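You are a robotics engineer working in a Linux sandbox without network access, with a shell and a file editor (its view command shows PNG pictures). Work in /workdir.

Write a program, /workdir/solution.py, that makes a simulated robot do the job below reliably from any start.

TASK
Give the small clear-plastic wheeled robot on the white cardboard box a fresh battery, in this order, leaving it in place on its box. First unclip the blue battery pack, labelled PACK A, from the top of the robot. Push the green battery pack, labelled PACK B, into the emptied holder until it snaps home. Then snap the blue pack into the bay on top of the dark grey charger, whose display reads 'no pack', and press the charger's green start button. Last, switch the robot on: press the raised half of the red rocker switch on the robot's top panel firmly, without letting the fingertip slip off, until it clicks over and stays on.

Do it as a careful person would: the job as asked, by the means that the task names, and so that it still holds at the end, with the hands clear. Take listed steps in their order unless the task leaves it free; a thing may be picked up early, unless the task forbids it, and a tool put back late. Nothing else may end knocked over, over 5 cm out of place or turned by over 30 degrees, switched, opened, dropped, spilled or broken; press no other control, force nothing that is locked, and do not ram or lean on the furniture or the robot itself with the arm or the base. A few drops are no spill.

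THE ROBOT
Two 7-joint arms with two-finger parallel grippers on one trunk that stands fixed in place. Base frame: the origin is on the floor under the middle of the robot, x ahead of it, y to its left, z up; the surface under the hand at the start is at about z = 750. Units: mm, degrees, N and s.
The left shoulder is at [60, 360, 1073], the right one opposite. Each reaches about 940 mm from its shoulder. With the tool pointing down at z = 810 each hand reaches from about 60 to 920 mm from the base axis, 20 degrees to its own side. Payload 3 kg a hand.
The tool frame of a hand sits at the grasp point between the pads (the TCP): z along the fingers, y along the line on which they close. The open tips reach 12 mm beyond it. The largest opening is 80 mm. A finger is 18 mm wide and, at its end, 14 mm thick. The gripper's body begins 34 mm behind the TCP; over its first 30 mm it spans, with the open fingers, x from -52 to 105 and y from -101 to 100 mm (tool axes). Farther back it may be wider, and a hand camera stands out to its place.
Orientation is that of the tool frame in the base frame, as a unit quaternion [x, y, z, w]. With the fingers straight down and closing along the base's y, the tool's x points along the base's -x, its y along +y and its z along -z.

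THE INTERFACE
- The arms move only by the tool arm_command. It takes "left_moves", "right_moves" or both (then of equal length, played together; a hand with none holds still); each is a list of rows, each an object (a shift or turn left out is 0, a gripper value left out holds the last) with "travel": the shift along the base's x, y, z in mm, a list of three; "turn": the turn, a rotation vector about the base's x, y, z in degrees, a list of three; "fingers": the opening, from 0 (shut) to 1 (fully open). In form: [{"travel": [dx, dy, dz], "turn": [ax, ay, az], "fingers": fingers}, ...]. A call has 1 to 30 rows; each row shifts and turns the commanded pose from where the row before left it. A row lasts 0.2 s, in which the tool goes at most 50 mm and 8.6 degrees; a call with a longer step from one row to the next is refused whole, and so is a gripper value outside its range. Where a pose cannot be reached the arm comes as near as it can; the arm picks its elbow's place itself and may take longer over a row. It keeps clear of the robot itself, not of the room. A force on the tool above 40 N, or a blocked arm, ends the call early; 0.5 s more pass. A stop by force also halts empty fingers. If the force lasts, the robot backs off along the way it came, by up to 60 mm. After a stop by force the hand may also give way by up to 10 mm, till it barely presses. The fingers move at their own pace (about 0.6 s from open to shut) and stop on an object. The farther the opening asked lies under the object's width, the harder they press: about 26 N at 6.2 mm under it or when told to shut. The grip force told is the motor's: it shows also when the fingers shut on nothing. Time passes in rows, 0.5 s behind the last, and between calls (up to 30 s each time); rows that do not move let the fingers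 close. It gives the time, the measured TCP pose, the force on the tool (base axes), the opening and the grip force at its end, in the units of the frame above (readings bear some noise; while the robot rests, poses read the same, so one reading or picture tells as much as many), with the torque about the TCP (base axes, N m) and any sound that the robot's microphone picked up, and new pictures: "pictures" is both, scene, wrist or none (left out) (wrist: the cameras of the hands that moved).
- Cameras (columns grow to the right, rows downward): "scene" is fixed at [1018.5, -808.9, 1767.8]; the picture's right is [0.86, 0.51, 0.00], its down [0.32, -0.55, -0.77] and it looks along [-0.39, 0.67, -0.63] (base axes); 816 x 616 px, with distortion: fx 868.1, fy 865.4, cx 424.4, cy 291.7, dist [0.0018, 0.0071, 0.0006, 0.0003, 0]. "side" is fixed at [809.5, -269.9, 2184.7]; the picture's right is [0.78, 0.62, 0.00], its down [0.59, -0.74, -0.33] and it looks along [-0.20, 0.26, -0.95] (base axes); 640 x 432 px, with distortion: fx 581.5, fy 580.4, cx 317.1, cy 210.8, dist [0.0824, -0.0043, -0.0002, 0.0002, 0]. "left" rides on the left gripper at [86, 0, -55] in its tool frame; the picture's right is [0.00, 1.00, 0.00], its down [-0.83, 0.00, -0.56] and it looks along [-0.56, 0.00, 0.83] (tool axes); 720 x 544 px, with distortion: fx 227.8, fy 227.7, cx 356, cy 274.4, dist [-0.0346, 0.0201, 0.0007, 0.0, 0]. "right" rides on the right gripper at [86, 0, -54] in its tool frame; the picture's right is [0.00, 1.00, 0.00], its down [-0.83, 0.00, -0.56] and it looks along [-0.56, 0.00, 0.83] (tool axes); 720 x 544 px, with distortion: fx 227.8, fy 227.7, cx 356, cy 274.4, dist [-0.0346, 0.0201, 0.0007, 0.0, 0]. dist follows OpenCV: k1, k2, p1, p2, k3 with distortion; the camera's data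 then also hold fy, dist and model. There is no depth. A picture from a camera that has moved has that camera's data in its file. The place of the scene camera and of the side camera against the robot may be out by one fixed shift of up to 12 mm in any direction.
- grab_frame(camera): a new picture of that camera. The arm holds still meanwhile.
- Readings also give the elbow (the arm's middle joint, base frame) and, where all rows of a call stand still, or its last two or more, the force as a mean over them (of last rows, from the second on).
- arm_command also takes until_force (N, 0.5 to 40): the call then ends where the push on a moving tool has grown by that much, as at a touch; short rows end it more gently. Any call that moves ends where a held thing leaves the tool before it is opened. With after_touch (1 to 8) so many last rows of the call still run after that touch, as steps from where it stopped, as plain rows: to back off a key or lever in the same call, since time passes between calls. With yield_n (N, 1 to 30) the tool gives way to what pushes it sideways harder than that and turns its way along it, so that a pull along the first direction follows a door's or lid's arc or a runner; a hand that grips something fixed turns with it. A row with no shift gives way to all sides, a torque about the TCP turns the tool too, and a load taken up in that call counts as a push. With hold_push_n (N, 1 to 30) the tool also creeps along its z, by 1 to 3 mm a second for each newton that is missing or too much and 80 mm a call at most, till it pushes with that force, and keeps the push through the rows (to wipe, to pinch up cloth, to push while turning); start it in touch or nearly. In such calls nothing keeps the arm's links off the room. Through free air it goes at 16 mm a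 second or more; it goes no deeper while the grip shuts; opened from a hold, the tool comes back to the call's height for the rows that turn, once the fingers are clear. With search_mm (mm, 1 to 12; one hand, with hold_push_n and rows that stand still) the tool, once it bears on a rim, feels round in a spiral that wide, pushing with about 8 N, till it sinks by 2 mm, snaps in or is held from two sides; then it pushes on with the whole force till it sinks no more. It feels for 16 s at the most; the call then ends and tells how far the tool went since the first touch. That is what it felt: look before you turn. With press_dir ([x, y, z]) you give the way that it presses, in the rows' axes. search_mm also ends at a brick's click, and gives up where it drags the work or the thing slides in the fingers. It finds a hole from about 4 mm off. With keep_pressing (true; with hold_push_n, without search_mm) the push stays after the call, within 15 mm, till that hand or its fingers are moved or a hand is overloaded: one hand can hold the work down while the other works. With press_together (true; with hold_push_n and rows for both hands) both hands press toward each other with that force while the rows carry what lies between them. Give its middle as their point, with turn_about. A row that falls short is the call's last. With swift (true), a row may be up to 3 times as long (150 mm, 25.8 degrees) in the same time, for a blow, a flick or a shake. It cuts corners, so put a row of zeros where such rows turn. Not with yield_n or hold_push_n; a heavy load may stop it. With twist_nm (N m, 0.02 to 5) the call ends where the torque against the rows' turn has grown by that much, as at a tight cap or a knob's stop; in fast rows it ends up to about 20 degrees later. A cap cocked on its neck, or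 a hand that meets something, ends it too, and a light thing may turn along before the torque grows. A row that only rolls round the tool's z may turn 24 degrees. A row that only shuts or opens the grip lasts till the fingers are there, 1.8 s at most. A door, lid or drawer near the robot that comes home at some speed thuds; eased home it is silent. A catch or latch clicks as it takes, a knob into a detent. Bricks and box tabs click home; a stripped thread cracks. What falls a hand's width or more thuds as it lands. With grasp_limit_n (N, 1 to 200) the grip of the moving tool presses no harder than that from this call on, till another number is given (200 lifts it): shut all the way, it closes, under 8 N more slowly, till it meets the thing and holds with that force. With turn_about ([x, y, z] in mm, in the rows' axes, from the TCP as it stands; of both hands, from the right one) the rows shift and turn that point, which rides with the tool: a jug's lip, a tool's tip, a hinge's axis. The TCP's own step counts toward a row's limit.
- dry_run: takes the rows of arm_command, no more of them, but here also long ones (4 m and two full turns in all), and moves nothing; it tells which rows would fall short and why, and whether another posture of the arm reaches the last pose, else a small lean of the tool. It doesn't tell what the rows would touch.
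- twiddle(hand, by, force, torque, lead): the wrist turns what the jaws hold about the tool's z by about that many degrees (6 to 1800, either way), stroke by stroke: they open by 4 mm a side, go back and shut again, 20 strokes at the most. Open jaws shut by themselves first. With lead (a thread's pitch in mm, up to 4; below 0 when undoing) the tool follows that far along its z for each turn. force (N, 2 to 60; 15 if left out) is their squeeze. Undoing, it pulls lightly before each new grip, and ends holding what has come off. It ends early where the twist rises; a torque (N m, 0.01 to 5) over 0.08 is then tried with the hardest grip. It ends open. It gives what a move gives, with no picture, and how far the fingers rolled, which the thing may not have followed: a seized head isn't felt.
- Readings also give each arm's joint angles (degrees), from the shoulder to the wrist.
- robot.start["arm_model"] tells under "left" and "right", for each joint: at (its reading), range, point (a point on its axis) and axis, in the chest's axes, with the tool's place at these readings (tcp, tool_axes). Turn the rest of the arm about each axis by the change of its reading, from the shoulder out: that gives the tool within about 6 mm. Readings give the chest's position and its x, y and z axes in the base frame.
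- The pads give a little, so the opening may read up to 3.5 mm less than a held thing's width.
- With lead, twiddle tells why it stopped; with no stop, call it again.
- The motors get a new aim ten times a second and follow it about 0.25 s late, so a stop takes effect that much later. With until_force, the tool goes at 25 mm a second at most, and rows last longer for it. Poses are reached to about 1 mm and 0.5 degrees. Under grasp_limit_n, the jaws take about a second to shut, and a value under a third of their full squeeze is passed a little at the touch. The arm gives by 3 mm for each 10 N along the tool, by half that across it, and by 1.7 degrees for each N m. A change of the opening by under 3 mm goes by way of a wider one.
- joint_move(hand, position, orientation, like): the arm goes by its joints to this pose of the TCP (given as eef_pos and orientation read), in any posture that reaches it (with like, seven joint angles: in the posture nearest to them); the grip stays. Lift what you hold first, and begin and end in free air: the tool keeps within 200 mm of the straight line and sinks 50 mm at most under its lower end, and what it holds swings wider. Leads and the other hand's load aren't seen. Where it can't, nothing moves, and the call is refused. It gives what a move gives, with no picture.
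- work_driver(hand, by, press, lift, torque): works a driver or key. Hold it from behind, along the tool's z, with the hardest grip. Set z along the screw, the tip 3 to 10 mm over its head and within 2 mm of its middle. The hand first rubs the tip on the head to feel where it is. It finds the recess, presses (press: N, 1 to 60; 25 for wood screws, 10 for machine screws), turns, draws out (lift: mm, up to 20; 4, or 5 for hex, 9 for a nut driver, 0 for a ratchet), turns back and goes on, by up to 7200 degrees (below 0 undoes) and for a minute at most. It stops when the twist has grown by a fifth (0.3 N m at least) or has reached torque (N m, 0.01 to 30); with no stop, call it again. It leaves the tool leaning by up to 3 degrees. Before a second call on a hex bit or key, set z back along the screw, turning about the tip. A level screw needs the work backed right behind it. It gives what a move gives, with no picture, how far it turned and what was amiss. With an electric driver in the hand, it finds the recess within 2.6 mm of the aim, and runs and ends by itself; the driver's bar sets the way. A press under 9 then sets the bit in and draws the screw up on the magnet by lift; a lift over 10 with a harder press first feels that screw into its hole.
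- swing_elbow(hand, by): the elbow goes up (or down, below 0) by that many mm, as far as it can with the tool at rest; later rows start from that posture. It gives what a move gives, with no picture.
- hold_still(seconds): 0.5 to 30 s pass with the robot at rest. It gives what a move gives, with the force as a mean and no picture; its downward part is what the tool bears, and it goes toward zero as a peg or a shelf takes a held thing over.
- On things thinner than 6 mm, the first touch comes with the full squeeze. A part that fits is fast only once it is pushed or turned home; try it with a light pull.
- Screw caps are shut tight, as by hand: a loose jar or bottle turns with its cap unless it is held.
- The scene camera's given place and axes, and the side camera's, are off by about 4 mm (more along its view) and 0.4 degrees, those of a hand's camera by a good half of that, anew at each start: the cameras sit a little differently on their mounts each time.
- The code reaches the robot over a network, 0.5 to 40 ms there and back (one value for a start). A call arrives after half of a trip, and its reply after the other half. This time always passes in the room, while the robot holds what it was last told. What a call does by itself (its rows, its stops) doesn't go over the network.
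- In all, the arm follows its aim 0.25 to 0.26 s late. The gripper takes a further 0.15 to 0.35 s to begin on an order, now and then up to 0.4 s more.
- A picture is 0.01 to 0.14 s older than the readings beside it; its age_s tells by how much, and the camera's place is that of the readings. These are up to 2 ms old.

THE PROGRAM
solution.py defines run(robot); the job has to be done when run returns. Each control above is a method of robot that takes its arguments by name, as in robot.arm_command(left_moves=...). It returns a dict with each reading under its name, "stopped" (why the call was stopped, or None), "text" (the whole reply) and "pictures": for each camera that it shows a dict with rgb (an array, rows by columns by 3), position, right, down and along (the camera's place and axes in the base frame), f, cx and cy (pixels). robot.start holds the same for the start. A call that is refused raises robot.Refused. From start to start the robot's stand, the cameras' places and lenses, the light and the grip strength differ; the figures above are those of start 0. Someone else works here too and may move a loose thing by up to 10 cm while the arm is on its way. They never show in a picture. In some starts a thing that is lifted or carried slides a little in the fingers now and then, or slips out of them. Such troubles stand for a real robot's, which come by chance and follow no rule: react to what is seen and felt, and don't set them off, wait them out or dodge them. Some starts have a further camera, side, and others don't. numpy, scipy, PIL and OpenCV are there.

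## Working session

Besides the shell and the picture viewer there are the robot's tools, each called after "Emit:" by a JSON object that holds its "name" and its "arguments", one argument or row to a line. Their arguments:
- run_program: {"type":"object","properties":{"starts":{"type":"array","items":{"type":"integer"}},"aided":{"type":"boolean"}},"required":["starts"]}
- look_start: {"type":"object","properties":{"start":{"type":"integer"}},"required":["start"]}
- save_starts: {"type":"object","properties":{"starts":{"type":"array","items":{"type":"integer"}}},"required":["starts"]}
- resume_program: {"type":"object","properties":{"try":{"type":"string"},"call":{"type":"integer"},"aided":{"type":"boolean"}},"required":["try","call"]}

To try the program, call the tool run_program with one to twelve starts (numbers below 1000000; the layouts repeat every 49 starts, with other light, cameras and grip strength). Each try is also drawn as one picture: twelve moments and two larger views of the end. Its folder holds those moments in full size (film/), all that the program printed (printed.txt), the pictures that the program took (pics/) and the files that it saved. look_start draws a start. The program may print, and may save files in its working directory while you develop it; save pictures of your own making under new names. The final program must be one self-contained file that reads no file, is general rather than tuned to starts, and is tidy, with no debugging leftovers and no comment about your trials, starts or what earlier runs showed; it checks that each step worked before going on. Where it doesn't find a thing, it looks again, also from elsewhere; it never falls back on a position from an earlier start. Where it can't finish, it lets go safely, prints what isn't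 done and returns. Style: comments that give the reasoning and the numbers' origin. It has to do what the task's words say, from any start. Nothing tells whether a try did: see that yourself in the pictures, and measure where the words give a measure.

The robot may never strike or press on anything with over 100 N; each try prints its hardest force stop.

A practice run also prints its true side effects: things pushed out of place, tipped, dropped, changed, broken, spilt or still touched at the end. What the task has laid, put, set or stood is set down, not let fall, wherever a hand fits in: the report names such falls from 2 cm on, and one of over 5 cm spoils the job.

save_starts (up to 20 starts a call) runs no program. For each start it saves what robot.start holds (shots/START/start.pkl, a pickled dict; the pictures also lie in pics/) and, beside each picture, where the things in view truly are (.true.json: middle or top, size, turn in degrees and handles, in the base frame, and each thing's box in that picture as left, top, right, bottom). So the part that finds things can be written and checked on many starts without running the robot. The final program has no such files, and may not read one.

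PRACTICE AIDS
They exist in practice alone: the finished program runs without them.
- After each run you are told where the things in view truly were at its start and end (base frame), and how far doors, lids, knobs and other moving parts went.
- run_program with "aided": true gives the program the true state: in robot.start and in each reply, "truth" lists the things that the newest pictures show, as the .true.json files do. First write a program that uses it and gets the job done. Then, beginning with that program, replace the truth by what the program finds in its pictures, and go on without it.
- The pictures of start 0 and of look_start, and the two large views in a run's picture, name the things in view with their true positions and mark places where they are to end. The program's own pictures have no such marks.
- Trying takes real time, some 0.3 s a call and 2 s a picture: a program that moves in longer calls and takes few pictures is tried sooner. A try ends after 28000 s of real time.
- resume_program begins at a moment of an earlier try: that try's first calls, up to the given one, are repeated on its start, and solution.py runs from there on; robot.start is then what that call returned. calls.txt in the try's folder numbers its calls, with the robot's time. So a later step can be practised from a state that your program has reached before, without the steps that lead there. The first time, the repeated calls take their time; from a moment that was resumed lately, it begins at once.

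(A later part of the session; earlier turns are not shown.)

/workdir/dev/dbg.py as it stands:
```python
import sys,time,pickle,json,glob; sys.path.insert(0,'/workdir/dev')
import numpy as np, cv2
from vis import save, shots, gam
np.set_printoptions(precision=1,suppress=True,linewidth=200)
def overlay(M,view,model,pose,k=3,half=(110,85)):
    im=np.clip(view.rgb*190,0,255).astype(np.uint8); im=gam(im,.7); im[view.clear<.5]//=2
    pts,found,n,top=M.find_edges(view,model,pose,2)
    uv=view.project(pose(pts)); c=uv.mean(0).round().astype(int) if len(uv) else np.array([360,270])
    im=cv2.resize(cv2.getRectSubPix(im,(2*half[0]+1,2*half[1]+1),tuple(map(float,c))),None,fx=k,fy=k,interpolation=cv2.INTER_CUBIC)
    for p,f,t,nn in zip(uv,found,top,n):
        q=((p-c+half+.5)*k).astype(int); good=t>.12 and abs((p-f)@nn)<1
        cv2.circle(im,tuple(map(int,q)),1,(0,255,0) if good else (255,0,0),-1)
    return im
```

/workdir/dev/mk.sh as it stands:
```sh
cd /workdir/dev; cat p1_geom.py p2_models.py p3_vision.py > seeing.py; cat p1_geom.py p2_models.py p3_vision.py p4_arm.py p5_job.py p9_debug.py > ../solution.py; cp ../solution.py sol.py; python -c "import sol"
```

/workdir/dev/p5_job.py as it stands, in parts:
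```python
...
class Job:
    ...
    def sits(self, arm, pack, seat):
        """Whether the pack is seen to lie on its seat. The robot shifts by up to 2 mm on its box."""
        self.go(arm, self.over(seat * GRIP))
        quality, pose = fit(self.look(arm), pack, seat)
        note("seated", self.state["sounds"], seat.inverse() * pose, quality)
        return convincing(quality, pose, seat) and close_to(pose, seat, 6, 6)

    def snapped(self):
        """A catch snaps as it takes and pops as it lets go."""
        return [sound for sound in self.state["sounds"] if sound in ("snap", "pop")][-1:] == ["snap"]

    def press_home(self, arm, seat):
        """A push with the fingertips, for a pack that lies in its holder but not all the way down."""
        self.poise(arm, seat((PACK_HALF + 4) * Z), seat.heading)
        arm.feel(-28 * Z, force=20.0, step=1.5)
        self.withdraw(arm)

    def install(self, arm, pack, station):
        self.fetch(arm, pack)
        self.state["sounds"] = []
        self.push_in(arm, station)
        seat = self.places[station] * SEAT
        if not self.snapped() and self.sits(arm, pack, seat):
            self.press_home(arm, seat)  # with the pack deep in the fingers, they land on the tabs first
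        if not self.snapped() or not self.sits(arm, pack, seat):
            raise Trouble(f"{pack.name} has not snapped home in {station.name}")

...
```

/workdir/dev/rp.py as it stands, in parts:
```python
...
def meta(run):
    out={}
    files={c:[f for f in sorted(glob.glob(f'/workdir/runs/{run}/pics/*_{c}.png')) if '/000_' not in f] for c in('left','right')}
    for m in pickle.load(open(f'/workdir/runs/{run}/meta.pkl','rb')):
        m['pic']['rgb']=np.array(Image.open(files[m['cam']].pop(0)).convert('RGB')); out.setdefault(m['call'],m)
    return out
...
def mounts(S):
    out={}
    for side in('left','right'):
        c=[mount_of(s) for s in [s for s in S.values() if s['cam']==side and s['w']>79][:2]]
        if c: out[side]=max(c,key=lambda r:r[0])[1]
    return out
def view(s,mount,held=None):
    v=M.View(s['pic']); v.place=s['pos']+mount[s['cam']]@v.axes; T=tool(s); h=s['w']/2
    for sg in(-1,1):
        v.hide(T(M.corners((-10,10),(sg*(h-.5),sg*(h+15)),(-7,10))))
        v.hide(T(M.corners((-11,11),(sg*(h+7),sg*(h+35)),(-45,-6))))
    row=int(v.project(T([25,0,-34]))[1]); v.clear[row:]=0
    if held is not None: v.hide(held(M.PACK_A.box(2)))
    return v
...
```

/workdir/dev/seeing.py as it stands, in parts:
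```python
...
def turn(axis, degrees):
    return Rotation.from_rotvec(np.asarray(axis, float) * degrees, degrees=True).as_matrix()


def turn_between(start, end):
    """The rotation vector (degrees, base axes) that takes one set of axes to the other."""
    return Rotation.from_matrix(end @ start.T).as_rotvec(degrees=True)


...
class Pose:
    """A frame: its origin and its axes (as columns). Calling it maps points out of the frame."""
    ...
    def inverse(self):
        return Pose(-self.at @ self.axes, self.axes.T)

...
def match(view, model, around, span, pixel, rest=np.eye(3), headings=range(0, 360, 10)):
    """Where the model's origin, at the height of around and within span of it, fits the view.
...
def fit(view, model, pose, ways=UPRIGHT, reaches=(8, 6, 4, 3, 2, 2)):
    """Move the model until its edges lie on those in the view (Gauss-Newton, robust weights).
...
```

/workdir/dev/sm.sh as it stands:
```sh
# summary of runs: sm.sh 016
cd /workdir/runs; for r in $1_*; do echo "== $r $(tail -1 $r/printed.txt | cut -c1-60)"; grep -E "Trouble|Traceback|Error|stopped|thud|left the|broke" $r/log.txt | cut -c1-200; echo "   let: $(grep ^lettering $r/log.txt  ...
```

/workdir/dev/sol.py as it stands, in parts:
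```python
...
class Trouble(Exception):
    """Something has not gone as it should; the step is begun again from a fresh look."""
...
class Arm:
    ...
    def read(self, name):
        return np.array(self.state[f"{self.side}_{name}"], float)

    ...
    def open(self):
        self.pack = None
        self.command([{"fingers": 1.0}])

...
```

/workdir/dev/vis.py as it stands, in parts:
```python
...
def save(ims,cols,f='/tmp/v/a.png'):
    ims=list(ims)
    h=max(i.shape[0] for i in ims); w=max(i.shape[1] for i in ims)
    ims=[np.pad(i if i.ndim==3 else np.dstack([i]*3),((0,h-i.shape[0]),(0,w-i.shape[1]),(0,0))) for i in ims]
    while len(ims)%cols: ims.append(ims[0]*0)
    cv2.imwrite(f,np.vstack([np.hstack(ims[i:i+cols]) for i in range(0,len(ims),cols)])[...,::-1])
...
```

Emit:
{"name": "run_program", "arguments": {
  "starts": [5,6,7,8,9,10],
  "aided": true
}}

```text
start 5: the program ran to its end; ended at 280 s after 209 calls; force stops 0; side effects: none; picture: runs/033_start5/film.png
truly, at the start (base frame, mm): wheeled chassis middle [781.0, 288.0, 857.0], turned -90.0 degrees; pack charger middle [562.0, -200.0, 774.0], turned -90.0 degrees; charger start button middle [533.0, -239.0, 785.0], slid to -0.0 (shut 0.0, open 2.0); chassis power switch middle [758.0, 316.0, 924.0], turned to -12.0 degrees (shut -12.0, open 12.0); roller button middle [754.0, 296.0, 922.0], slid to -0.0 (shut 0.0, open 2.0); speed dial middle [757.0, 250.0, 928.0], turned to 0.0 degrees (shut 0.0, open 270.0); kick button middle [754.0, 276.0, 922.0], slid to -0.0 (shut 0.0, open 2.0)
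truly, at the end (base frame, mm): wheeled chassis middle [782.0, 288.0, 857.0], turned -90.0 degrees; pack charger middle [562.0, -200.0, 774.0], turned -90.0 degrees; charger start button middle [532.0, -239.0, 785.0], slid to -0.0 (shut 0.0, open 2.0); chassis power switch middle [759.0, 316.0, 924.0], turned to 12.0 degrees (shut -12.0, open 12.0); blue spare wheel middle [510.0, 415.0, 758.0], turned -90.0 degrees; orange ball middle [525.0, 280.0, 785.0], turned -90.0 degrees; board on its block middle [510.0, -390.0, 757.0], turned -90.0 degrees; soldering iron middle [601.0, -530.0, 791.0], turned 0.0 degrees; pack charger plug middle [690.0, -360.0, 835.0], turned -90.0 degrees; white spare wheel middle [535.0, 490.0, 758.0], turned -90.0 degrees; roller button middle [755.0, 296.0, 922.0], slid to -0.0 (shut 0.0, open 2.0); kick button middle [755.0, 276.0, 922.0], slid to -0.0 (shut 0.0, open 2.0); parts dish middle [525.0, 280.0, 767.0], turned -90.0 degrees; wooden gear middle [708.0, 331.0, 837.0], turned to 0.0 degrees (shut 0.0, open 360.0); motor lead middle [491.0, -293.0, 751.0], turned -65.0 degrees; speed dial middle [758.0, 250.0, 928.0], turned to 0.0 degrees (shut 0.0, open 270.0)
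truly, parts that move: charger start button slides from 0 (shut) to 2 (open) mm: -0 at the start, -0 to 2 on the way, -0 at the end; chassis power switch turns from -12 (shut) to 12 (open) degrees: -12 at the start, -12 to 12 on the way, 12 at the end; roller button slides from 0 (shut) to 2 (open) mm: -0 at the start, -0 to -0 on the way, -0 at the end; speed dial turns from 0 (shut) to 270 (open) degrees: 0 at the start, 0 to 0 on the way, 0 at the end; kick button slides from 0 (shut) to 2 (open) mm: -0 at the start, -0 to -0 on the way, -0 at the end; soldering switch turns from -12 (shut) to 12 (open) degrees: -12 at the start, -12 to -12 on the way, -12 at the end; heat dial turns from 0 (shut) to 270 (open) degrees: 135 at the start, 135 to 135 on the way, 135 at the end; zero button slides from 0 (shut) to 2 (open) mm: -0 at the start, -0 to -0 on the way, -0 at the end
FAULT drop2n
Trouble: pack B is not between the fingers.
Done: pack B is in the robot, pack A is charging and the robot is on.

start 6: the program ran to its end; ended at 245 s after 172 calls; force stops 0; side effects: none; picture: runs/033_start6/film.png
truly, at the start (base frame, mm): wheeled chassis middle [881.0, 238.0, 857.0], turned -90.0 degrees; pack charger middle [662.0, -250.0, 774.0], turned -90.0 degrees; charger start button middle [633.0, -289.0, 785.0], slid to -0.0 (shut 0.0, open 2.0); chassis power switch middle [858.0, 266.0, 924.0], turned to -12.0 degrees (shut -12.0, open 12.0)
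truly, at the end (base frame, mm): wheeled chassis middle [882.0, 237.0, 857.0], turned -90.0 degrees; pack charger middle [662.0, -250.0, 774.0], turned -90.0 degrees; charger start button middle [633.0, -289.0, 785.0], slid to -0.0 (shut 0.0, open 2.0); chassis power switch middle [859.0, 265.0, 924.0], turned to 12.0 degrees (shut -12.0, open 12.0); board on its block middle [610.0, -440.0, 757.0], turned -90.0 degrees; blue spare wheel middle [610.0, 365.0, 758.0], turned -90.0 degrees; motor lead middle [591.0, -343.0, 751.0], turned -65.0 degrees; white spare wheel middle [635.0, 440.0, 758.0], turned -90.0 degrees; orange ball middle [625.0, 230.0, 785.0], turned -90.0 degrees; battery pack middle [687.0, -250.0, 800.0], turned -90.0 degrees; soldering iron middle [701.0, -580.0, 791.0], turned 0.0 degrees; pack charger plug middle [790.0, -410.0, 835.0], turned -90.0 degrees; parts dish middle [625.0, 230.0, 767.0], turned -90.0 degrees
truly, parts that move: charger start button slides from 0 (shut) to 2 (open) mm: -0 at the start, -0 to 2 on the way, -0 at the end; chassis power switch turns from -12 (shut) to 12 (open) degrees: -12 at the start, -12 to 12 on the way, 12 at the end; speed dial turns from 0 (shut) to 270 (open) degrees: 0 at the start, 0 to 0 on the way, 0 at the end; kick button slides from 0 (shut) to 2 (open) mm: -0 at the start, -0 to -0 on the way, -0 at the end; roller button slides from 0 (shut) to 2 (open) mm: -0 at the start, -0 to -0 on the way, -0 at the end; zero button slides from 0 (shut) to 2 (open) mm: -0 at the start, -0 to -0 on the way, -0 at the end; wooden gear turns from 0 (shut) to 360 (open) degrees: 0 at the start, 0 to 0 on the way, -0 at the end; dribbler roller turns from 0 (shut) to 360 (open) degrees: -0 at the start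, -0 to -0 on the way, 0 at the end
FAULT drop2n
Trouble: pack B is not between the fingers.
Trouble: the charger's display does not show charging.
Done: pack B is in the robot, pack A is charging and the robot is on.

start 7: the program ran to its end; ended at 212 s after 142 calls; force stops 0; side effects: none; picture: runs/033_start7/film.png
truly, at the start (base frame, mm): wheeled chassis middle [881.0, 288.0, 857.0], turned -90.0 degrees; pack charger middle [662.0, -200.0, 774.0], turned -90.0 degrees; charger start button middle [633.0, -239.0, 785.0], slid to -0.0 (shut 0.0, open 2.0); chassis power switch middle [858.0, 316.0, 924.0], turned to -12.0 degrees (shut -12.0, open 12.0)
truly, at the end (base frame, mm): wheeled chassis middle [882.0, 288.0, 857.0], turned -90.0 degrees; pack charger middle [661.0, -200.0, 774.0], turned -90.0 degrees; charger start button middle [632.0, -239.0, 785.0], slid to -0.0 (shut 0.0, open 2.0); chassis power switch middle [858.0, 316.0, 924.0], turned to 12.0 degrees (shut -12.0, open 12.0); blue spare wheel middle [610.0, 415.0, 758.0], turned -90.0 degrees; board on its block middle [610.0, -390.0, 757.0], turned -90.0 degrees; orange ball middle [625.0, 280.0, 785.0], turned -90.0 degrees; motor lead middle [591.0, -293.0, 751.0], turned -65.0 degrees; white spare wheel middle [635.0, 490.0, 758.0], turned -90.0 degrees; soldering iron middle [701.0, -530.0, 791.0], turned 0.0 degrees; parts dish middle [625.0, 280.0, 767.0], turned -90.0 degrees; pack charger plug middle [790.0, -360.0, 835.0], turned -90.0 degrees; soldering switch middle [630.0, -698.0, 829.0], turned to -12.0 degrees (shut -12.0, open 12.0)
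truly, parts that move: charger start button slides from 0 (shut) to 2 (open) mm: -0 at the start, -0 to 2 on the way, -0 at the end; chassis power switch turns from -12 (shut) to 12 (open) degrees: -12 at the start, -12 to 12 on the way, 12 at the end; soldering switch turns from -12 (shut) to 12 (open) degrees: -12 at the start, -12 to -12 on the way, -12 at the end; speed dial turns from 0 (shut) to 270 (open) degrees: 0 at the start, 0 to 0 on the way, 0 at the end; kick button slides from 0 (shut) to 2 (open) mm: -0 at the start, -0 to -0 on the way, -0 at the end; roller button slides from 0 (shut) to 2 (open) mm: -0 at the start, -0 to -0 on the way, -0 at the end; zero button slides from 0 (shut) to 2 (open) mm: -0 at the start, -0 to -0 on the way, -0 at the end; dribbler roller turns from 0 (shut) to 360 (open) degrees: -0 at the start, -0 to -0 on the way, -0 at the end
FAULT drop2n
Trouble: pack B is not between the fingers.
Done: pack B is in the robot, pack A is charging and the robot is on.

start 8: the program ran to its end; ended at 380 s after 274 calls; force stops 0; side effects: none; picture: runs/033_start8/film.png
truly, at the start (base frame, mm): wheeled chassis middle [831.0, 338.0, 857.0], turned -90.0 degrees; pack charger middle [612.0, -150.0, 774.0], turned -90.0 degrees; charger start button middle [583.0, -189.0, 785.0], slid to -0.0 (shut 0.0, open 2.0); chassis power switch middle [808.0, 366.0, 924.0], turned to -12.0 degrees (shut -12.0, open 12.0); orange ball middle [575.0, 330.0, 785.0], turned -90.0 degrees; wheel brush middle [570.0, 225.0, 767.0], turned -10.0 degrees; speed dial middle [807.0, 300.0, 928.0], turned to 0.0 degrees (shut 0.0, open 270.0)
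truly, at the end (base frame, mm): wheeled chassis middle [832.0, 337.0, 857.0], turned -90.0 degrees; pack charger middle [612.0, -150.0, 774.0], turned -90.0 degrees; charger start button middle [582.0, -189.0, 785.0], slid to -0.0 (shut 0.0, open 2.0); chassis power switch middle [809.0, 366.0, 924.0], turned to 12.0 degrees (shut -12.0, open 12.0); orange ball middle [575.0, 330.0, 785.0], turned -90.0 degrees; soldering iron middle [651.0, -480.0, 791.0], turned 0.0 degrees; blue spare wheel middle [560.0, 465.0, 758.0], turned -90.0 degrees; board on its block middle [560.0, -340.0, 757.0], turned -90.0 degrees; parts dish middle [575.0, 330.0, 767.0], turned -90.0 degrees; soldering switch middle [580.0, -648.0, 829.0], turned to -12.0 degrees (shut -12.0, open 12.0); white spare wheel middle [585.0, 540.0, 758.0], turned -90.0 degrees; roller button middle [805.0, 346.0, 922.0], slid to -0.0 (shut 0.0, open 2.0); pack charger plug middle [740.0, -310.0, 835.0], turned -90.0 degrees; motor lead middle [541.0, -243.0, 751.0], turned -65.0 degrees; wheel brush middle [570.0, 225.0, 767.0], turned -10.0 degrees; kick button middle [805.0, 326.0, 922.0], slid to -0.0 (shut 0.0, open 2.0)
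truly, parts that move: charger start button slides from 0 (shut) to 2 (open) mm: -0 at the start, -0 to 2 on the way, -0 at the end; chassis power switch turns from -12 (shut) to 12 (open) degrees: -12 at the start, -12 to 12 on the way, 12 at the end; speed dial turns from 0 (shut) to 270 (open) degrees: 0 at the start, 0 to 0 on the way, 0 at the end; soldering switch turns from -12 (shut) to 12 (open) degrees: -12 at the start, -12 to -12 on the way, -12 at the end; heat dial turns from 0 (shut) to 270 (open) degrees: 135 at the start, 135 to 135 on the way, 135 at the end; kick button slides from 0 (shut) to 2 (open) mm: -0 at the start, -0 to -0 on the way, -0 at the end; roller button slides from 0 (shut) to 2 (open) mm: -0 at the start, -0 to -0 on the way, -0 at the end; zero button slides from 0 (shut) to 2 (open) mm: -0 at the start, -0 to -0 on the way, -0 at the end
FAULT drop2n
Trouble: pack B is not between the fingers.
Done: pack B is in the robot, pack A is charging and the robot is on.

start 9: the program ran to its end; ended at 309 s after 253 calls; force stops 0; side effects: none; picture: runs/033_start9/film.png
truly, at the start (base frame, mm): wheeled chassis middle [831.0, 288.0, 857.0], turned -90.0 degrees; pack charger middle [612.0, -200.0, 774.0], turned -90.0 degrees; charger start button middle [583.0, -239.0, 785.0], slid to -0.0 (shut 0.0, open 2.0); chassis power switch middle [808.0, 316.0, 924.0], turned to -12.0 degrees (shut -12.0, open 12.0); roller button middle [804.0, 296.0, 922.0], slid to -0.0 (shut 0.0, open 2.0); kick button middle [804.0, 276.0, 922.0], slid to -0.0 (shut 0.0, open 2.0); speed dial middle [807.0, 250.0, 928.0], turned to 0.0 degrees (shut 0.0, open 270.0); pack charger plug middle [740.0, -360.0,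 835.0], turned -90.0 degrees; orange ball middle [575.0, 280.0, 785.0], turned -90.0 degrees; zero button middle [836.0, 312.0, 922.0], slid to -0.0 (shut 0.0, open 2.0); wooden gear middle [758.0, 331.0, 837.0], turned to 0.0 degrees (shut 0.0, open 360.0)
truly, at the end (base frame, mm): wheeled chassis middle [832.0, 288.0, 857.0], turned -90.0 degrees; pack charger middle [612.0, -200.0, 774.0], turned -90.0 degrees; charger start button middle [583.0, -239.0, 785.0], slid to -0.0 (shut 0.0, open 2.0); chassis power switch middle [808.0, 317.0, 924.0], turned to 12.0 degrees (shut -12.0, open 12.0); blue spare wheel middle [560.0, 415.0, 758.0], turned -90.0 degrees; board on its block middle [560.0, -390.0, 757.0], turned -90.0 degrees; orange ball middle [575.0, 280.0, 785.0], turned -90.0 degrees; soldering iron middle [651.0, -530.0, 791.0], turned 0.0 degrees; white spare wheel middle [585.0, 490.0, 758.0], turned -90.0 degrees; motor lead middle [541.0, -293.0, 751.0], turned -65.0 degrees; parts dish middle [575.0, 280.0, 767.0], turned -90.0 degrees; pack charger plug middle [740.0, -360.0, 835.0], turned -90.0 degrees; roller button middle [805.0, 297.0, 922.0], slid to -0.0 (shut 0.0, open 2.0); wooden gear middle [758.0, 332.0, 837.0], turned to 0.0 degrees (shut 0.0, open 360.0); battery pack middle [637.0, -200.0, 800.0], turned -90.0 degrees; soldering switch middle [580.0, -698.0, 829.0], turned to -12.0 degrees (shut -12.0, open 12.0)
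truly, parts that move: charger start button slides from 0 (shut) to 2 (open) mm: -0 at the start, -0 to 2 on the way, -0 at the end; chassis power switch turns from -12 (shut) to 12 (open) degrees: -12 at the start, -12 to 12 on the way, 12 at the end; roller button slides from 0 (shut) to 2 (open) mm: -0 at the start, -0 to -0 on the way, -0 at the end; kick button slides from 0 (shut) to 2 (open) mm: -0 at the start, -0 to -0 on the way, -0 at the end; speed dial turns from 0 (shut) to 270 (open) degrees: 0 at the start, 0 to 0 on the way, 0 at the end; zero button slides from 0 (shut) to 2 (open) mm: -0 at the start, -0 to -0 on the way, -0 at the end; wooden gear turns from 0 (shut) to 360 (open) degrees: 0 at the start, 0 to 0 on the way, 0 at the end; soldering switch turns from -12 (shut) to 12 (open) degrees: -12 at the start, -12 to -12 on the way, -12 at the end
FAULT drop2n
Trouble: pack B is not between the fingers.
Done: pack B is in the robot, pack A is charging and the robot is on.

start 10: the program ran to its end; ended at 256 s after 165 calls; force stops 0; side effects: none; picture: runs/033_start10/film.png
truly, at the start (base frame, mm): wheeled chassis middle [781.0, 288.0, 857.0], turned -90.0 degrees; pack charger middle [562.0, -200.0, 774.0], turned -90.0 degrees; charger start button middle [533.0, -239.0, 785.0], slid to -0.0 (shut 0.0, open 2.0); chassis power switch middle [758.0, 316.0, 924.0], turned to -12.0 degrees (shut -12.0, open 12.0); roller button middle [754.0, 296.0, 922.0], slid to -0.0 (shut 0.0, open 2.0); kick button middle [754.0, 276.0, 922.0], slid to -0.0 (shut 0.0, open 2.0); speed dial middle [757.0, 250.0, 928.0], turned to 0.0 degrees (shut 0.0, open 270.0); zero button middle [786.0, 312.0, 922.0], slid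 to -0.0 (shut 0.0, open 2.0); pack charger plug middle [690.0, -360.0, 835.0], turned -90.0 degrees; battery pack middle [824.0, 282.0, 930.0], turned -90.0 degrees
truly, at the end (base frame, mm): wheeled chassis middle [782.0, 288.0, 857.0], turned -90.0 degrees; pack charger middle [562.0, -200.0, 774.0], turned -90.0 degrees; charger start button middle [532.0, -239.0, 785.0], slid to -0.0 (shut 0.0, open 2.0); chassis power switch middle [759.0, 316.0, 924.0], turned to 12.0 degrees (shut -12.0, open 12.0); blue spare wheel middle [510.0, 415.0, 758.0], turned -90.0 degrees; orange ball middle [525.0, 280.0, 785.0], turned -90.0 degrees; board on its block middle [510.0, -390.0, 757.0], turned -90.0 degrees; soldering iron middle [601.0, -530.0, 791.0], turned 0.0 degrees; pack charger plug middle [690.0, -360.0, 835.0], turned -90.0 degrees; white spare wheel middle [535.0, 490.0, 758.0], turned -90.0 degrees; roller button middle [755.0, 296.0, 922.0], slid to -0.0 (shut 0.0, open 2.0); parts dish middle [525.0, 280.0, 767.0], turned -90.0 degrees; kick button middle [755.0, 276.0, 922.0], slid to -0.0 (shut 0.0, open 2.0); motor lead middle [491.0, -293.0, 751.0], turned -65.0 degrees; wooden gear middle [708.0, 331.0, 837.0], turned to 0.0 degrees (shut 0.0, open 360.0); speed dial middle [758.0, 250.0, 928.0], turned to 0.0 degrees (shut 0.0, open 270.0)
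truly, parts that move: charger start button slides from 0 (shut) to 2 (open) mm: -0 at the start, -0 to 2 on the way, -0 at the end; chassis power switch turns from -12 (shut) to 12 (open) degrees: -12 at the start, -12 to 12 on the way, 12 at the end; roller button slides from 0 (shut) to 2 (open) mm: -0 at the start, -0 to -0 on the way, -0 at the end; kick button slides from 0 (shut) to 2 (open) mm: -0 at the start, -0 to -0 on the way, -0 at the end; speed dial turns from 0 (shut) to 270 (open) degrees: 0 at the start, 0 to 0 on the way, 0 at the end; zero button slides from 0 (shut) to 2 (open) mm: -0 at the start, -0 to -0 on the way, -0 at the end; soldering switch turns from -12 (shut) to 12 (open) degrees: -12 at the start, -12 to -12 on the way, -12 at the end; dribbler roller turns from 0 (shut) to 360 (open) degrees: -0 at the start, -0 to -0 on the way, -0 at the end
FAULT drop2n
Trouble: pack B is not between the fingers.
Trouble: the robot's display has stayed dark.
Done: pack B is in the robot, pack A is charging and the robot is on.
```

```bash
cd /workdir; sh dev/sm.sh 033 | cut -c1-260; for r in runs/033_*; do echo $r; grep -E "^dropped|^take" $r/log.txt | cut -c1-120; done; sed -n '/^close/,$p' runs/033_start10/log.txt | cut -c1-170
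```

```text
== 033_start10 Done: pack B is in the robot, pack A is charging and the rob
  #50 t85.5 ['heard: thud']
Trouble: pack B is not between the fingers.
Trouble: the robot's display has stayed dark.
   let: 16.25 13.50 0.00 8.25  clicks: 2 takes: 4 surveys: 3 appr: 14 in1: 0 seated: [snap][0.4,0.5,1.4] [snap][0.5,-0.2,0.5]  maxheld: 3.5 0.78
== 033_start5 Done: pack B is in the robot, pack A is charging and the rob
  #50 t84.8 ['heard: thud']
Trouble: pack B is not between the fingers.
   let: 16.25 13.50 8.00  clicks: 2 takes: 5 surveys: 3 appr: 13 in1: 0 seated: [snap][0.6,0.5,1.0] [snap][0.5,-0.3,0.9]  maxheld: 91.1 0.88
== 033_start6 Done: pack B is in the robot, pack A is charging and the rob
  #51 t76.0 ['heard: thud']
Trouble: pack B is not between the fingers.
Trouble: the charger's display does not show charging.
   let: 16.25 16.25 16.25 13.25 7.50  clicks: 3 takes: 4 surveys: 3 appr: 14 in1: 0 seated: [snap][-0.6,-0.7,0.8] [snap][0.8,0.1,0.8]  maxheld: 1.6 0.82
== 033_start7 Done: pack B is in the robot, pack A is charging and the rob
  #46 t73.1 ['heard: thud']
Trouble: pack B is not between the fingers.
   let: 16.25 14.00 7.50  clicks: 2 takes: 4 surveys: 3 appr: 12 in1: 0 seated: [snap][1.5,0.6,0.6] [snap][0.2,0.2,1.5]  maxheld: 1.5 0.90
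== 033_start8 Done: pack B is in the robot, pack A is charging and the rob
  #49 t78.2 ['heard: thud']
Trouble: pack B is not between the fingers.
   let: 16.25 13.50 7.75  clicks: 2 takes: 6 surveys: 6 appr: 18 in1: 0 seated: [snap][0.3,-0.5,0.4] [snap][0.2,-0.3,0.6]  maxheld: 176.3 0.75
== 033_start9 Done: pack B is in the robot, pack A is charging and the rob
  #48 t76.3 ['heard: thud']
Trouble: pack B is not between the fingers.
   let: 16.00 13.25 7.75  clicks: 2 takes: 6 surveys: 3 appr: 16 in1: 0 seated: [snap][-0.7,0.6,-0.0] [snap][0.9,-0.1,0.7]  maxheld: 147.3 0.76
runs/033_start10
take left [0.0, -0.0, 0.0] r[0.0, 0.0, -0.0] 72.00 skew 0.00
take left [0.0, 0.0, -0.0] r[0.0, -0.0, 0.0] 72.00 skew 0.00
dropped at [617.9, 95.7, 948.4] r[-171.4, -20.0, -39.9]
take left [0.0, -0.0, 0.0] r[-0.0, -0.0, -0.0] 72.00 skew 0.00
take right [0.0, -0.0, 0.0] r[0.0, -0.0, -0.0] 72.00 skew 0.00
runs/033_start5
take left [0.0, 0.0, 0.0] r[0.0, 0.0, -0.0] 72.00 skew 0.00
take left [-0.0, -0.0, -0.0] r[-0.0, 0.0, 0.0] 72.00 skew 0.00
dropped at [681.4, 202.8, 1002.5] r[-174.0, -8.6, -40.4]
take left [6.5, 6.5, -3.7] r[55.8, 23.1, -125.3] 34.00 skew 45.00
take left [-0.0, 0.0, 0.0] r[-0.0, -0.0, -0.0] 72.00 skew 0.00
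take right [0.0, -0.0, -0.0] r[-0.0, -0.0, 0.0] 72.00 skew 0.00
runs/033_start6
take left [0.0, 0.0, 0.0] r[-0.0, -0.0, -0.0] 72.00 skew 0.00
take left [-0.0, 0.0, 0.0] r[0.0, 0.0, 0.0] 72.00 skew 0.00
dropped at [747.8, 99.9, 1002.1] r[-172.8, -13.7, -39.9]
take left [-0.0, 0.0, 0.0] r[0.0, 0.0, 0.0] 72.00 skew 0.00
take right [-0.0, -0.0, -0.0] r[0.0, -0.0, -0.0] 72.00 skew 0.00
runs/033_start7
take left [-0.0, -0.0, 0.0] r[-0.0, 0.0, 0.0] 72.00 skew 0.00
take left [-0.0, 0.0, -0.0] r[-0.0, -0.0, 0.0] 72.00 skew 0.00
dropped at [732.3, 121.1, 1002.3] r[-172.4, -16.4, -39.8]
take left [-0.0, 0.0, -0.0] r[0.0, 0.0, -0.0] 72.00 skew 0.00
take right [0.0, -0.0, -0.0] r[0.0, 0.0, -0.0] 72.00 skew 0.00
runs/033_start8
take left [-0.0, -0.0, 0.0] r[0.0, 0.0, -0.0] 72.00 skew 0.00
take left [0.0, -0.0, 0.0] r[0.0, 0.0, -0.0] 72.00 skew 0.00
dropped at [763.7, 304.7, 1002.8] r[-175.0, -2.5, -40.2]
take left [-8.3, -0.0, 4.3] r[0.0, 164.0, 0.0] 72.00 skew 0.00
take left [0.3, 0.0, -8.3] r[108.3, 0.0, -143.8] 72.00 skew 0.00
take left [-0.0, 0.0, 0.0] r[0.0, 0.0, -0.0] 72.00 skew 0.00
take right [0.0, 0.0, 0.0] r[0.0, 0.0, 0.0] 72.00 skew 0.00
runs/033_start9
take left [0.0, -0.0, -0.0] r[-0.0, -0.0, 0.0] 72.00 skew 0.00
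take left [0.0, -0.0, -0.0] r[-0.0, -0.0, 0.0] 72.00 skew 0.00
dropped at [762.5, 255.7, 1001.5] r[-174.9, -2.2, -40.6]
take left [8.3, -0.0, 4.3] r[-178.2, -0.0, 25.1] 72.00 skew 0.00
take left [-0.3, -0.0, -8.3] r[0.0, 74.0, -0.0] 72.00 skew 0.00
take left [0.0, -0.0, 0.0] r[-0.0, -0.0, 0.0] 72.00 skew 0.00
take right [0.0, 0.0, 0.0] r[-0.0, 0.0, -0.0] 72.00 skew 0.00
close 0.97 [824.0, 281.9, 917.0] r[0.0, 0.0, 0.0] [0.3, -0.3, 0.0] r[0.0, 0.0, -0.2]
centre [-0.9 -0.1  5.4]
  #84 t129.4 ['heard: snap']
in2 ['snap'] [0.5, 0.3, 0.7] r[0.0, -0.1, 0.2]
  #87 t132.8 ['pic']
seated ['snap'] [0.4, 0.5, 1.4] r[0.0, 0.0, 0.5] 0.82
  #91 t141.1 ['pic']
approach pack A 0.81 [760.0, 31.7, 763.0] r[0.0, 0.0, -0.8]
take right [0.0, -0.0, 0.0] r[0.0, -0.0, -0.0] 72.00 skew 0.00
  #106 t161.2 ['pic']
held 0.94 [-0.9, -0.1, -0.7] r[-0.1, 0.3, 0.0]
  #108 t165.7 ['pic']
held 0.95 [-0.9, -0.1, -0.7] r[-0.1, 0.3, 0.1]
approach the charger 0.99 [586.9, -200.2, 787.4] r[0.0, 0.0, -0.3]
  #110 t168.6 ['pic']
held 0.97 [-0.7, -0.1, -0.8] r[-0.1, 0.6, 0.2]
close 0.89 [586.3, -200.0, 787.4] r[0.0, 0.0, -0.2] [-0.6, 0.2, 0.0] r[0.0, 0.0, 0.1]
centre [ 0.4 -0.2  4.6]
  #114 t174.3 ['heard: snap']
in2 ['snap'] [0.5, -0.4, 0.3] r[0.0, -0.3, 0.1]
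  #117 t177.5 ['pic']
seated ['snap'] [0.5, -0.2, 0.5] r[0.0, 0.0, -0.1] 0.85
  #119 t179.4 ['pic']
approach the charger 0.89 [585.9, -200.3, 787.0] r[0.0, 0.0, -0.2]
lettering 16.25
  #127 t191.8 ['heard: click']
  #131 t197.0 ['pic']
approach the charger 0.90 [585.9, -200.5, 787.0] r[0.0, 0.0, -0.2]
lettering 13.50
  #134 t204.8 ['pic']
approach the robot 0.99 [824.5, 282.8, 916.9] r[0.0, 0.0, 0.2]
  #138 t213.8 ['heard: click']
  #142 t218.5 ['pic']
approach the robot 0.96 [824.7, 282.7, 916.9] r[0.0, 0.0, 0.3]
lettering 0.00
Trouble: the robot's display has stayed dark.
  #153 t235.2 ['pic']
approach the robot 0.96 [824.7, 282.6, 916.7] r[0.0, 0.0, 0.2]
  #164 t251.1 ['pic']
approach the robot 0.96 [824.8, 282.4, 917.0] r[0.0, 0.0, 0.1]
lettering 8.25
Done: pack B is in the robot, pack A is charging and the robot is on.
```

```bash
cd /workdir/dev; sh mk.sh; python - <<'E'
from rp import *
S=meta('033_start10')
ims=[cv2.resize(gam(S[c]['pic']['rgb'][140:330,250:470],.7),None,fx=3,fy=3,interpolation=cv2.INTER_CUBIC) for c in (134,142,153,164)]
save(ims,2)
E
sed -n '78,90p;134,165p' ../runs/033_start10/calls.txt | cut -c1-200
```

```text
78 121.7 s arm_command
79 122.5 s arm_command
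80 123.2 s arm_command
81 123.9 s arm_command
82 124.7 s arm_command
83 126.6 s arm_command
84 129.4 s arm_command
85 130.6 s arm_command
86 132.1 s arm_command
87 132.8 s arm_command
88 132.9 s dry_run
89 136.2 s arm_command
90 140.3 s arm_command
134 204.8 s arm_command
135 207.6 s arm_command
136 208.9 s arm_command
137 210.3 s arm_command
138 213.8 s arm_command
139 215.3 s arm_command
140 216.7 s arm_command
141 217.8 s arm_command
142 218.5 s arm_command
143 221.4 s arm_command
144 222.7 s arm_command
145 224.0 s arm_command
146 224.8 s arm_command
147 225.5 s arm_command
148 226.2 s arm_command
149 230.3 s arm_command
150 231.8 s arm_command
151 233.2 s arm_command
152 234.5 s arm_command
153 235.2 s arm_command
154 238.2 s arm_command
155 239.5 s arm_command
156 240.8 s arm_command
157 241.6 s arm_command
158 242.3 s arm_command
159 243.0 s arm_command
160 246.4 s arm_command
161 247.9 s arm_command
162 249.3 s arm_command
163 250.4 s arm_command
164 251.1 s arm_command
165 255.7 s arm_command
```

View /tmp/v/a.png

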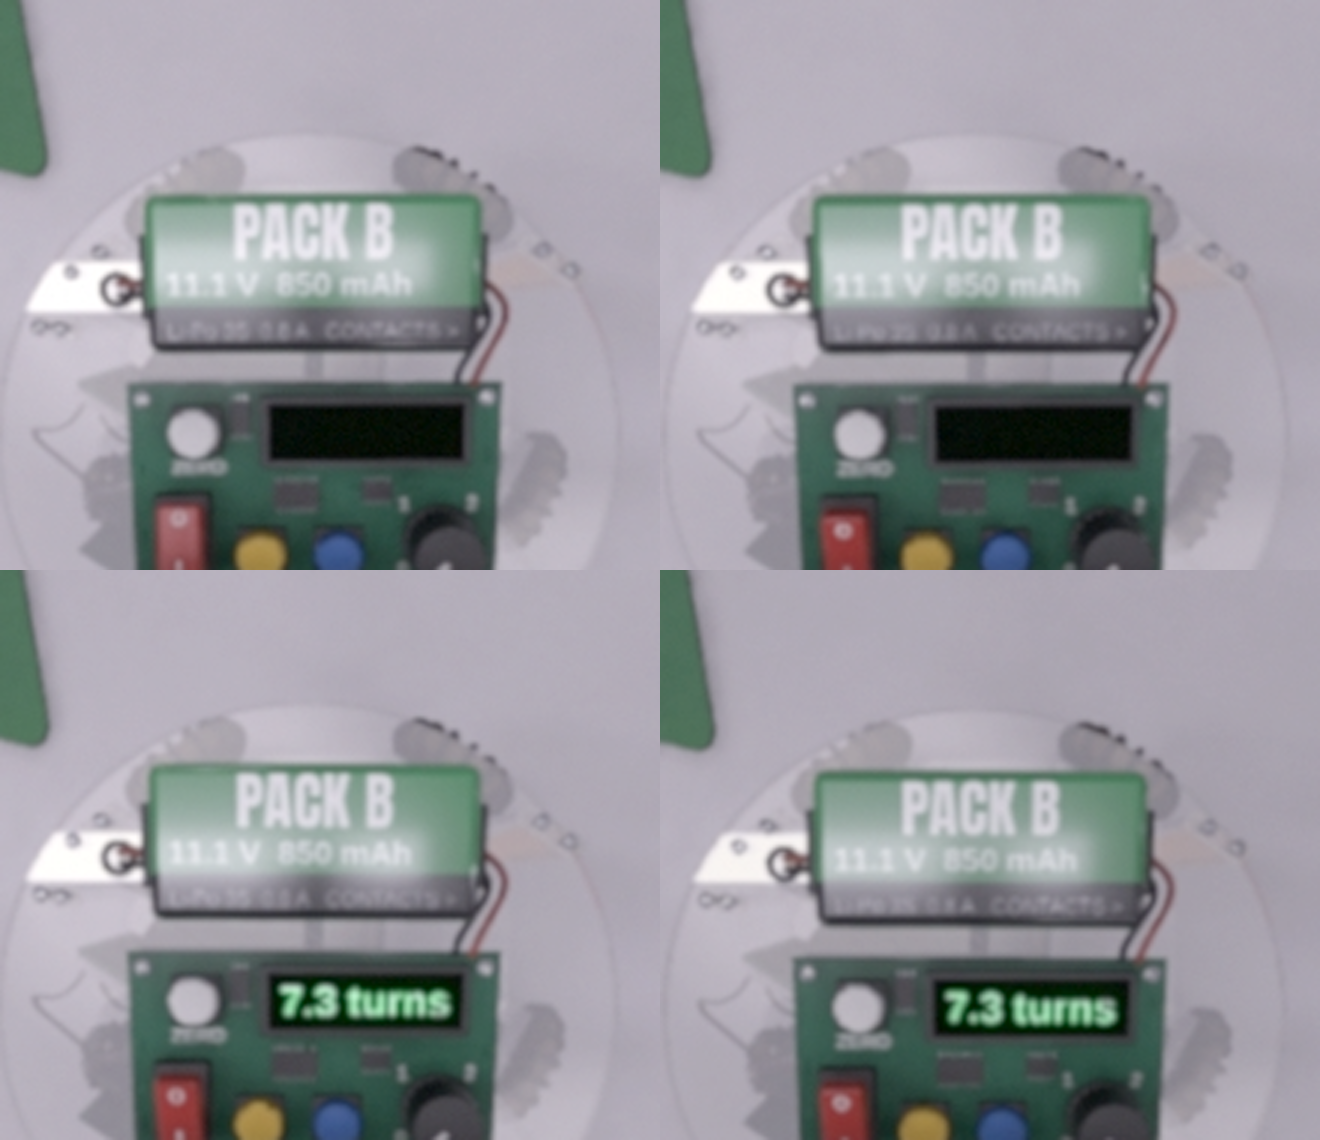

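```bash
cd /workdir/dev; cat > t24.py <<'E'
from rp import *
import re,os,sys
runs=sorted(os.path.basename(r) for r in glob.glob('/workdir/runs/0[2-9][0-9]_*') if int(os.path.basename(r)[:3])>=int(sys.argv[1]))
for run in runs:
    try: S=meta(run)
    except Exception as e: continue
    mt=mounts(S); L=open(f'/workdir/runs/{run}/log.txt').read().splitlines()
    call=None; out=[]; after=False; held=None
    for l in L:
        m=re.match(r"\s+#(\d+) .*'pic'",l)
        if m: call=int(m.group(1))
        if l.startswith('held'): hl=l
        if l.startswith('centre') and not after: cen=l
        if l.startswith('in2') and S[call]['cam']=='left': after=True; out.append(hl[9:28]+cen[6:]+l[3:33])
        if after and l.startswith('approach the robot'):
            v=[float(x) for x in re.findall(r"-?\d+\.\d+",l)]
            R=M.Pose(v[1:4],M.turn(np.array(v[4:7]),1)); vw=view(S[call],mt)
            q,p=M.fit(vw,M.PACK_B,R*M.SEAT,M.ANY_WAY); d=(R*M.SEAT).inverse()*p
            out.append('%.2f %s r%s'%(q,d.at,M.turn_between(np.eye(3),d.axes)))
        if after and l.startswith('lettering') and S[call]['cam']=='left': out.append(l[10:])
    if out: print(run,' | '.join(out))
E
python t24.py 29
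```

```text
029_start20457  [-0.4, -0.1, 0.2]  [0.8 0.1 5.3] ['snap'] [1.5, -0.2, -1.9] r[ | 0.70 [0.9 0.2 1. ] r[1.1 3.2 0.2] | 0.72 [0.9 0.1 0.6] r[0.5 3.2 0. ] | 7.25
029_start31338  [2.2, -0.0, -1.5]  [-0.3  0.1  6.5] ['snap'] [0.2, -0.5, 1.5] r[0 | 0.97 [-0.4  0.2  0.5] r[0.3 2.  0.5] | 0.97 [-0.2  0.2  0.4] r[ 0.1 -0.   0.5] | 7.50
029_start47001  [0.6, 0.1, 0.4] r[ [ 0.9 -0.2  6.7] ['snap'] [1.1, -0.4, 1.4] r[0 | 0.73 [-0.1  0.2  0.5] r[0.7 3.1 0.3] | 0.74 [-0.1  0.1  0.6] r[0.9 2.9 0.3] | 7.75
029_start512345  [0.6, -0.2, 1.1] r [-0.1  0.   6.7] ['snap'] [0.8, -0.4, 1.5] r[- | 0.73 [-0.2  0.1  0.5] r[0.1 2.8 0.2] | 0.73 [0.1 0.2 0.3] r[-0.1  2.6  0.2] | 7.50
029_start777777  [0.2, -0.1, -0.1]  [0.1 0.4 4.8] ['snap'] [0.5, 0.6, -0.8] r[- | 0.73 [-0.9  0.2  0.3] r[0.6 3.1 0.2] | 0.97 [-0.2  0.3 -0.2] r[0.5 0.7 0.1] | 7.75
029_start900013  [-0.1, 0.0, 0.7] r [-0.1 -0.2  4.5] ['snap'] [0.7, -0.3, -1.4] r[ | 0.99 [0.1 0.1 0. ] r[0.4 0.4 0.5] | 0.97 [-0.1  0.2 -0.1] r[-0.   1.3  0.6] | 7.25
030_start0  [-0.3, -0.1, -2.3] [-0.7 -0.3  2.6] [] [0.5, -0.1, 0.1] r[0.1, -0 | 0.17 [ 0.2  2.4 20.5] r[14.4 -2.2  4.9] |  [-0.3, -0.1, -2.2] [-0.7 -0.3  2.6] ['snap'] [1.3, -0.2, 0.1] r[- | 0.73 [0.  0.2 1. ] r[1.3 3.8 0.7] | 0.73 [0.3 0.2 0.6] r[0.2 3.  0.5] | 7.25
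030_start1  [-0.3, 0.0, -0.6]  [ 0.6 -0.3  5.9] ['snap'] [1.2, -0.9, 0.4] r[- | 0.68 [-0.2  0.3  1.9] r[1.3 4.2 0.3] | 0.98 [1.  0.2 0.7] r[ 0.7 -0.5  0.1] | 8.00
030_start2  [0.4, 0.1, 0.4] r[ [-0.5  0.6  5.7] ['snap'] [0.2, 0.3, 0.1] r[0. | 0.97 [-0.9  0.2 -0.2] r[0.5 1.8 1.1] | 0.97 [-0.9  0.1 -0.2] r[0.6 2.  1.1] | 7.25
030_start3  [0.2, 0.1, 1.1] r[ [-0.6 -0.1  4.9] ['snap'] [0.4, -0.1, -0.5] r[ | 0.97 [-1.5  0.3 -0. ] r[0.1 2.5 0.4] | 0.97 [-1.6  0.4 -0.6] r[0.4 2.6 0.4] | 7.50
030_start4  [-0.3, 0.1, 0.2] r [ 0.7 -0.2  5.6] ['snap'] [1.7, -0.7, -0.3] r[ | 0.71 [0.3 0.2 0.4] r[1.5 3.7 1.1] | 0.72 [0.5 0.1 0.4] r[1.2 3.2 0.9] | 7.75
032_start11  [0.9, 0.2, 1.2] r[ [ 0.2 -0.7  5.1] ['snap'] [-0.0, -0.8, -0.7] r | 0.94 [ 0.2 -0.   0.2] r[-0.4  0.3  0.6] | 0.78 [-0.1 -0.   0.3] r[-0.9  2.9  0.7] | 6.25
032_start12  [-0.9, 0.1, 0.4] r [ 0.7 -0.2  5.3] ['snap'] [2.1, -0.6, -0.8] r[ | 0.69 [ 0.9 -0.   0.1] r[1.  2.5 0.6] | 0.68 [ 0.8 -0.1  0.3] r[1.1 2.9 0.6] | 7.50
032_start5  [-0.1, 0.2, -0.2]  [-0.1 -0.2  6. ] ['snap'] [0.5, -0.0, 0.3] r[- | 0.73 [-0.9 -0.   1. ] r[0.6 4.1 0.3] | 0.73 [-0.7  0.   0.7] r[0.6 3.2 0.3] | 7.50
032_start7  [0.2, -0.2, 0.8] r [0.2 0.7 5.4] ['snap'] [0.9, 0.6, -0.5] r[- | 0.96 [-0.3  0.2  0.1] r[0.2 2.6 0.2] | 0.97 [-0.2  0.3  0.1] r[-0.   1.8  0.1] | 7.25
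032_start8  [-4.7, 0.1, -2.3]  [ 0.3 -0.2  5.8] ['snap'] [0.6, -0.8, 0.4] r[0 | 0.97 [-0.8  0.1 -0.6] r[0.6 2.5 0.2] | 0.97 [-1.   0.1 -0.6] r[0.2 3.4 0.2] | 7.25
033_start10  [2.3, 0.1, -3.5] r [-0.9 -0.1  5.4] ['snap'] [0.5, 0.3, 0.7] r[0. | 0.97 [-0.2  0.   1.3] r[ 0.4  0.7 -0.2] | 0.72 [-0.6 -0.1  1.5] r[ 0.7  2.8 -0.1] | 0.00 | 0.73 [-0.4 -0.   0.6] r[1.5 2.6 0.1] | 0.97 [-0.2  0.  -0.3] r[ 0.5  1.3 -0.1] | 8.25
033_start5  [0.4, 0.1, 0.6] r[ [-0.6  0.4  5.6] ['snap'] [0.2, 0.2, 0.4] r[0. | 0.74 [-0.7 -0.1  0.5] r[ 0.   3.  -0.5] | 0.72 [-0.5  0.1  0.9] r[ 0.6  2.6 -0.4] | 8.00
033_start6  [1.2, -0.1, -0.9]  [-0.5 -0.7  2.8] ['snap'] [0.6, -0.5, 1.4] r[0 | 0.97 [-1.4  0.3 -0. ] r[-0.2  1.7  1.6] | 0.95 [-1.5  0.2  0.1] r[-0.4  3.   1.6] | 7.50
033_start7  [0.2, -0.1, -0.3]  [0.6 0.4 5.8] ['snap'] [1.1, 0.7, 0.3] r[-0 | 0.96 [0.3 0.3 0.4] r[0.7 3.  0. ] | 0.74 [0.2 0.4 0.5] r[0.8 2.9 0. ] | 7.50
033_start8  [0.1, 0.1, 0.1] r[ [ 0.2 -0.5  5.9] ['snap'] [0.3, -0.7, 0.5] r[0 | 0.97 [-1.3  0.1 -0.2] r[0.6 2.7 0.3] | 0.97 [-1.2  0.  -0.3] r[0.6 2.  0.1] | 7.75
033_start9  [0.4, 0.3, -0.7] r [-0.7 -0.5  7. ] ['snap'] [-0.6, -0.3, 1.3] r[ | 0.96 [-1.7  0.1 -0.1] r[ 0.9  2.5 -1.1] | 0.97 [-1.7 -0.1  0.1] r[ 1.   2.9 -1.2] | 7.75
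```

```bash
cd /workdir/dev; python - <<'E'
s=open('p5_job.py').read()
def rep(a,b):
    global s
    assert s.count(a)==1,(s.count(a),a)
    s=s.replace(a,b)
rep('''        if not self.snapped() and self.sits(arm, pack, seat):
            self.press_home(arm, seat)  # with the pack deep in the fingers, they land on the tabs first
        if not self.snapped() or not self.sits(arm, pack, seat):
''','''        if not self.sits(arm, pack, seat):
            raise Trouble(f"{pack.name} does not lie straight in {station.name}")
        self.press_home(arm, seat)
        if not self.snapped() or not self.sits(arm, pack, seat):
''')
rep('''        """A push with the fingertips, for a pack that lies in its holder but not all the way down."""
''','''        """A push on top with the fingertips. Fingers that hold the pack may land on the tabs before it is home."""
''')
open('p5_job.py','w').write(s)
E
sh mk.sh
```

```text
(no output)
```

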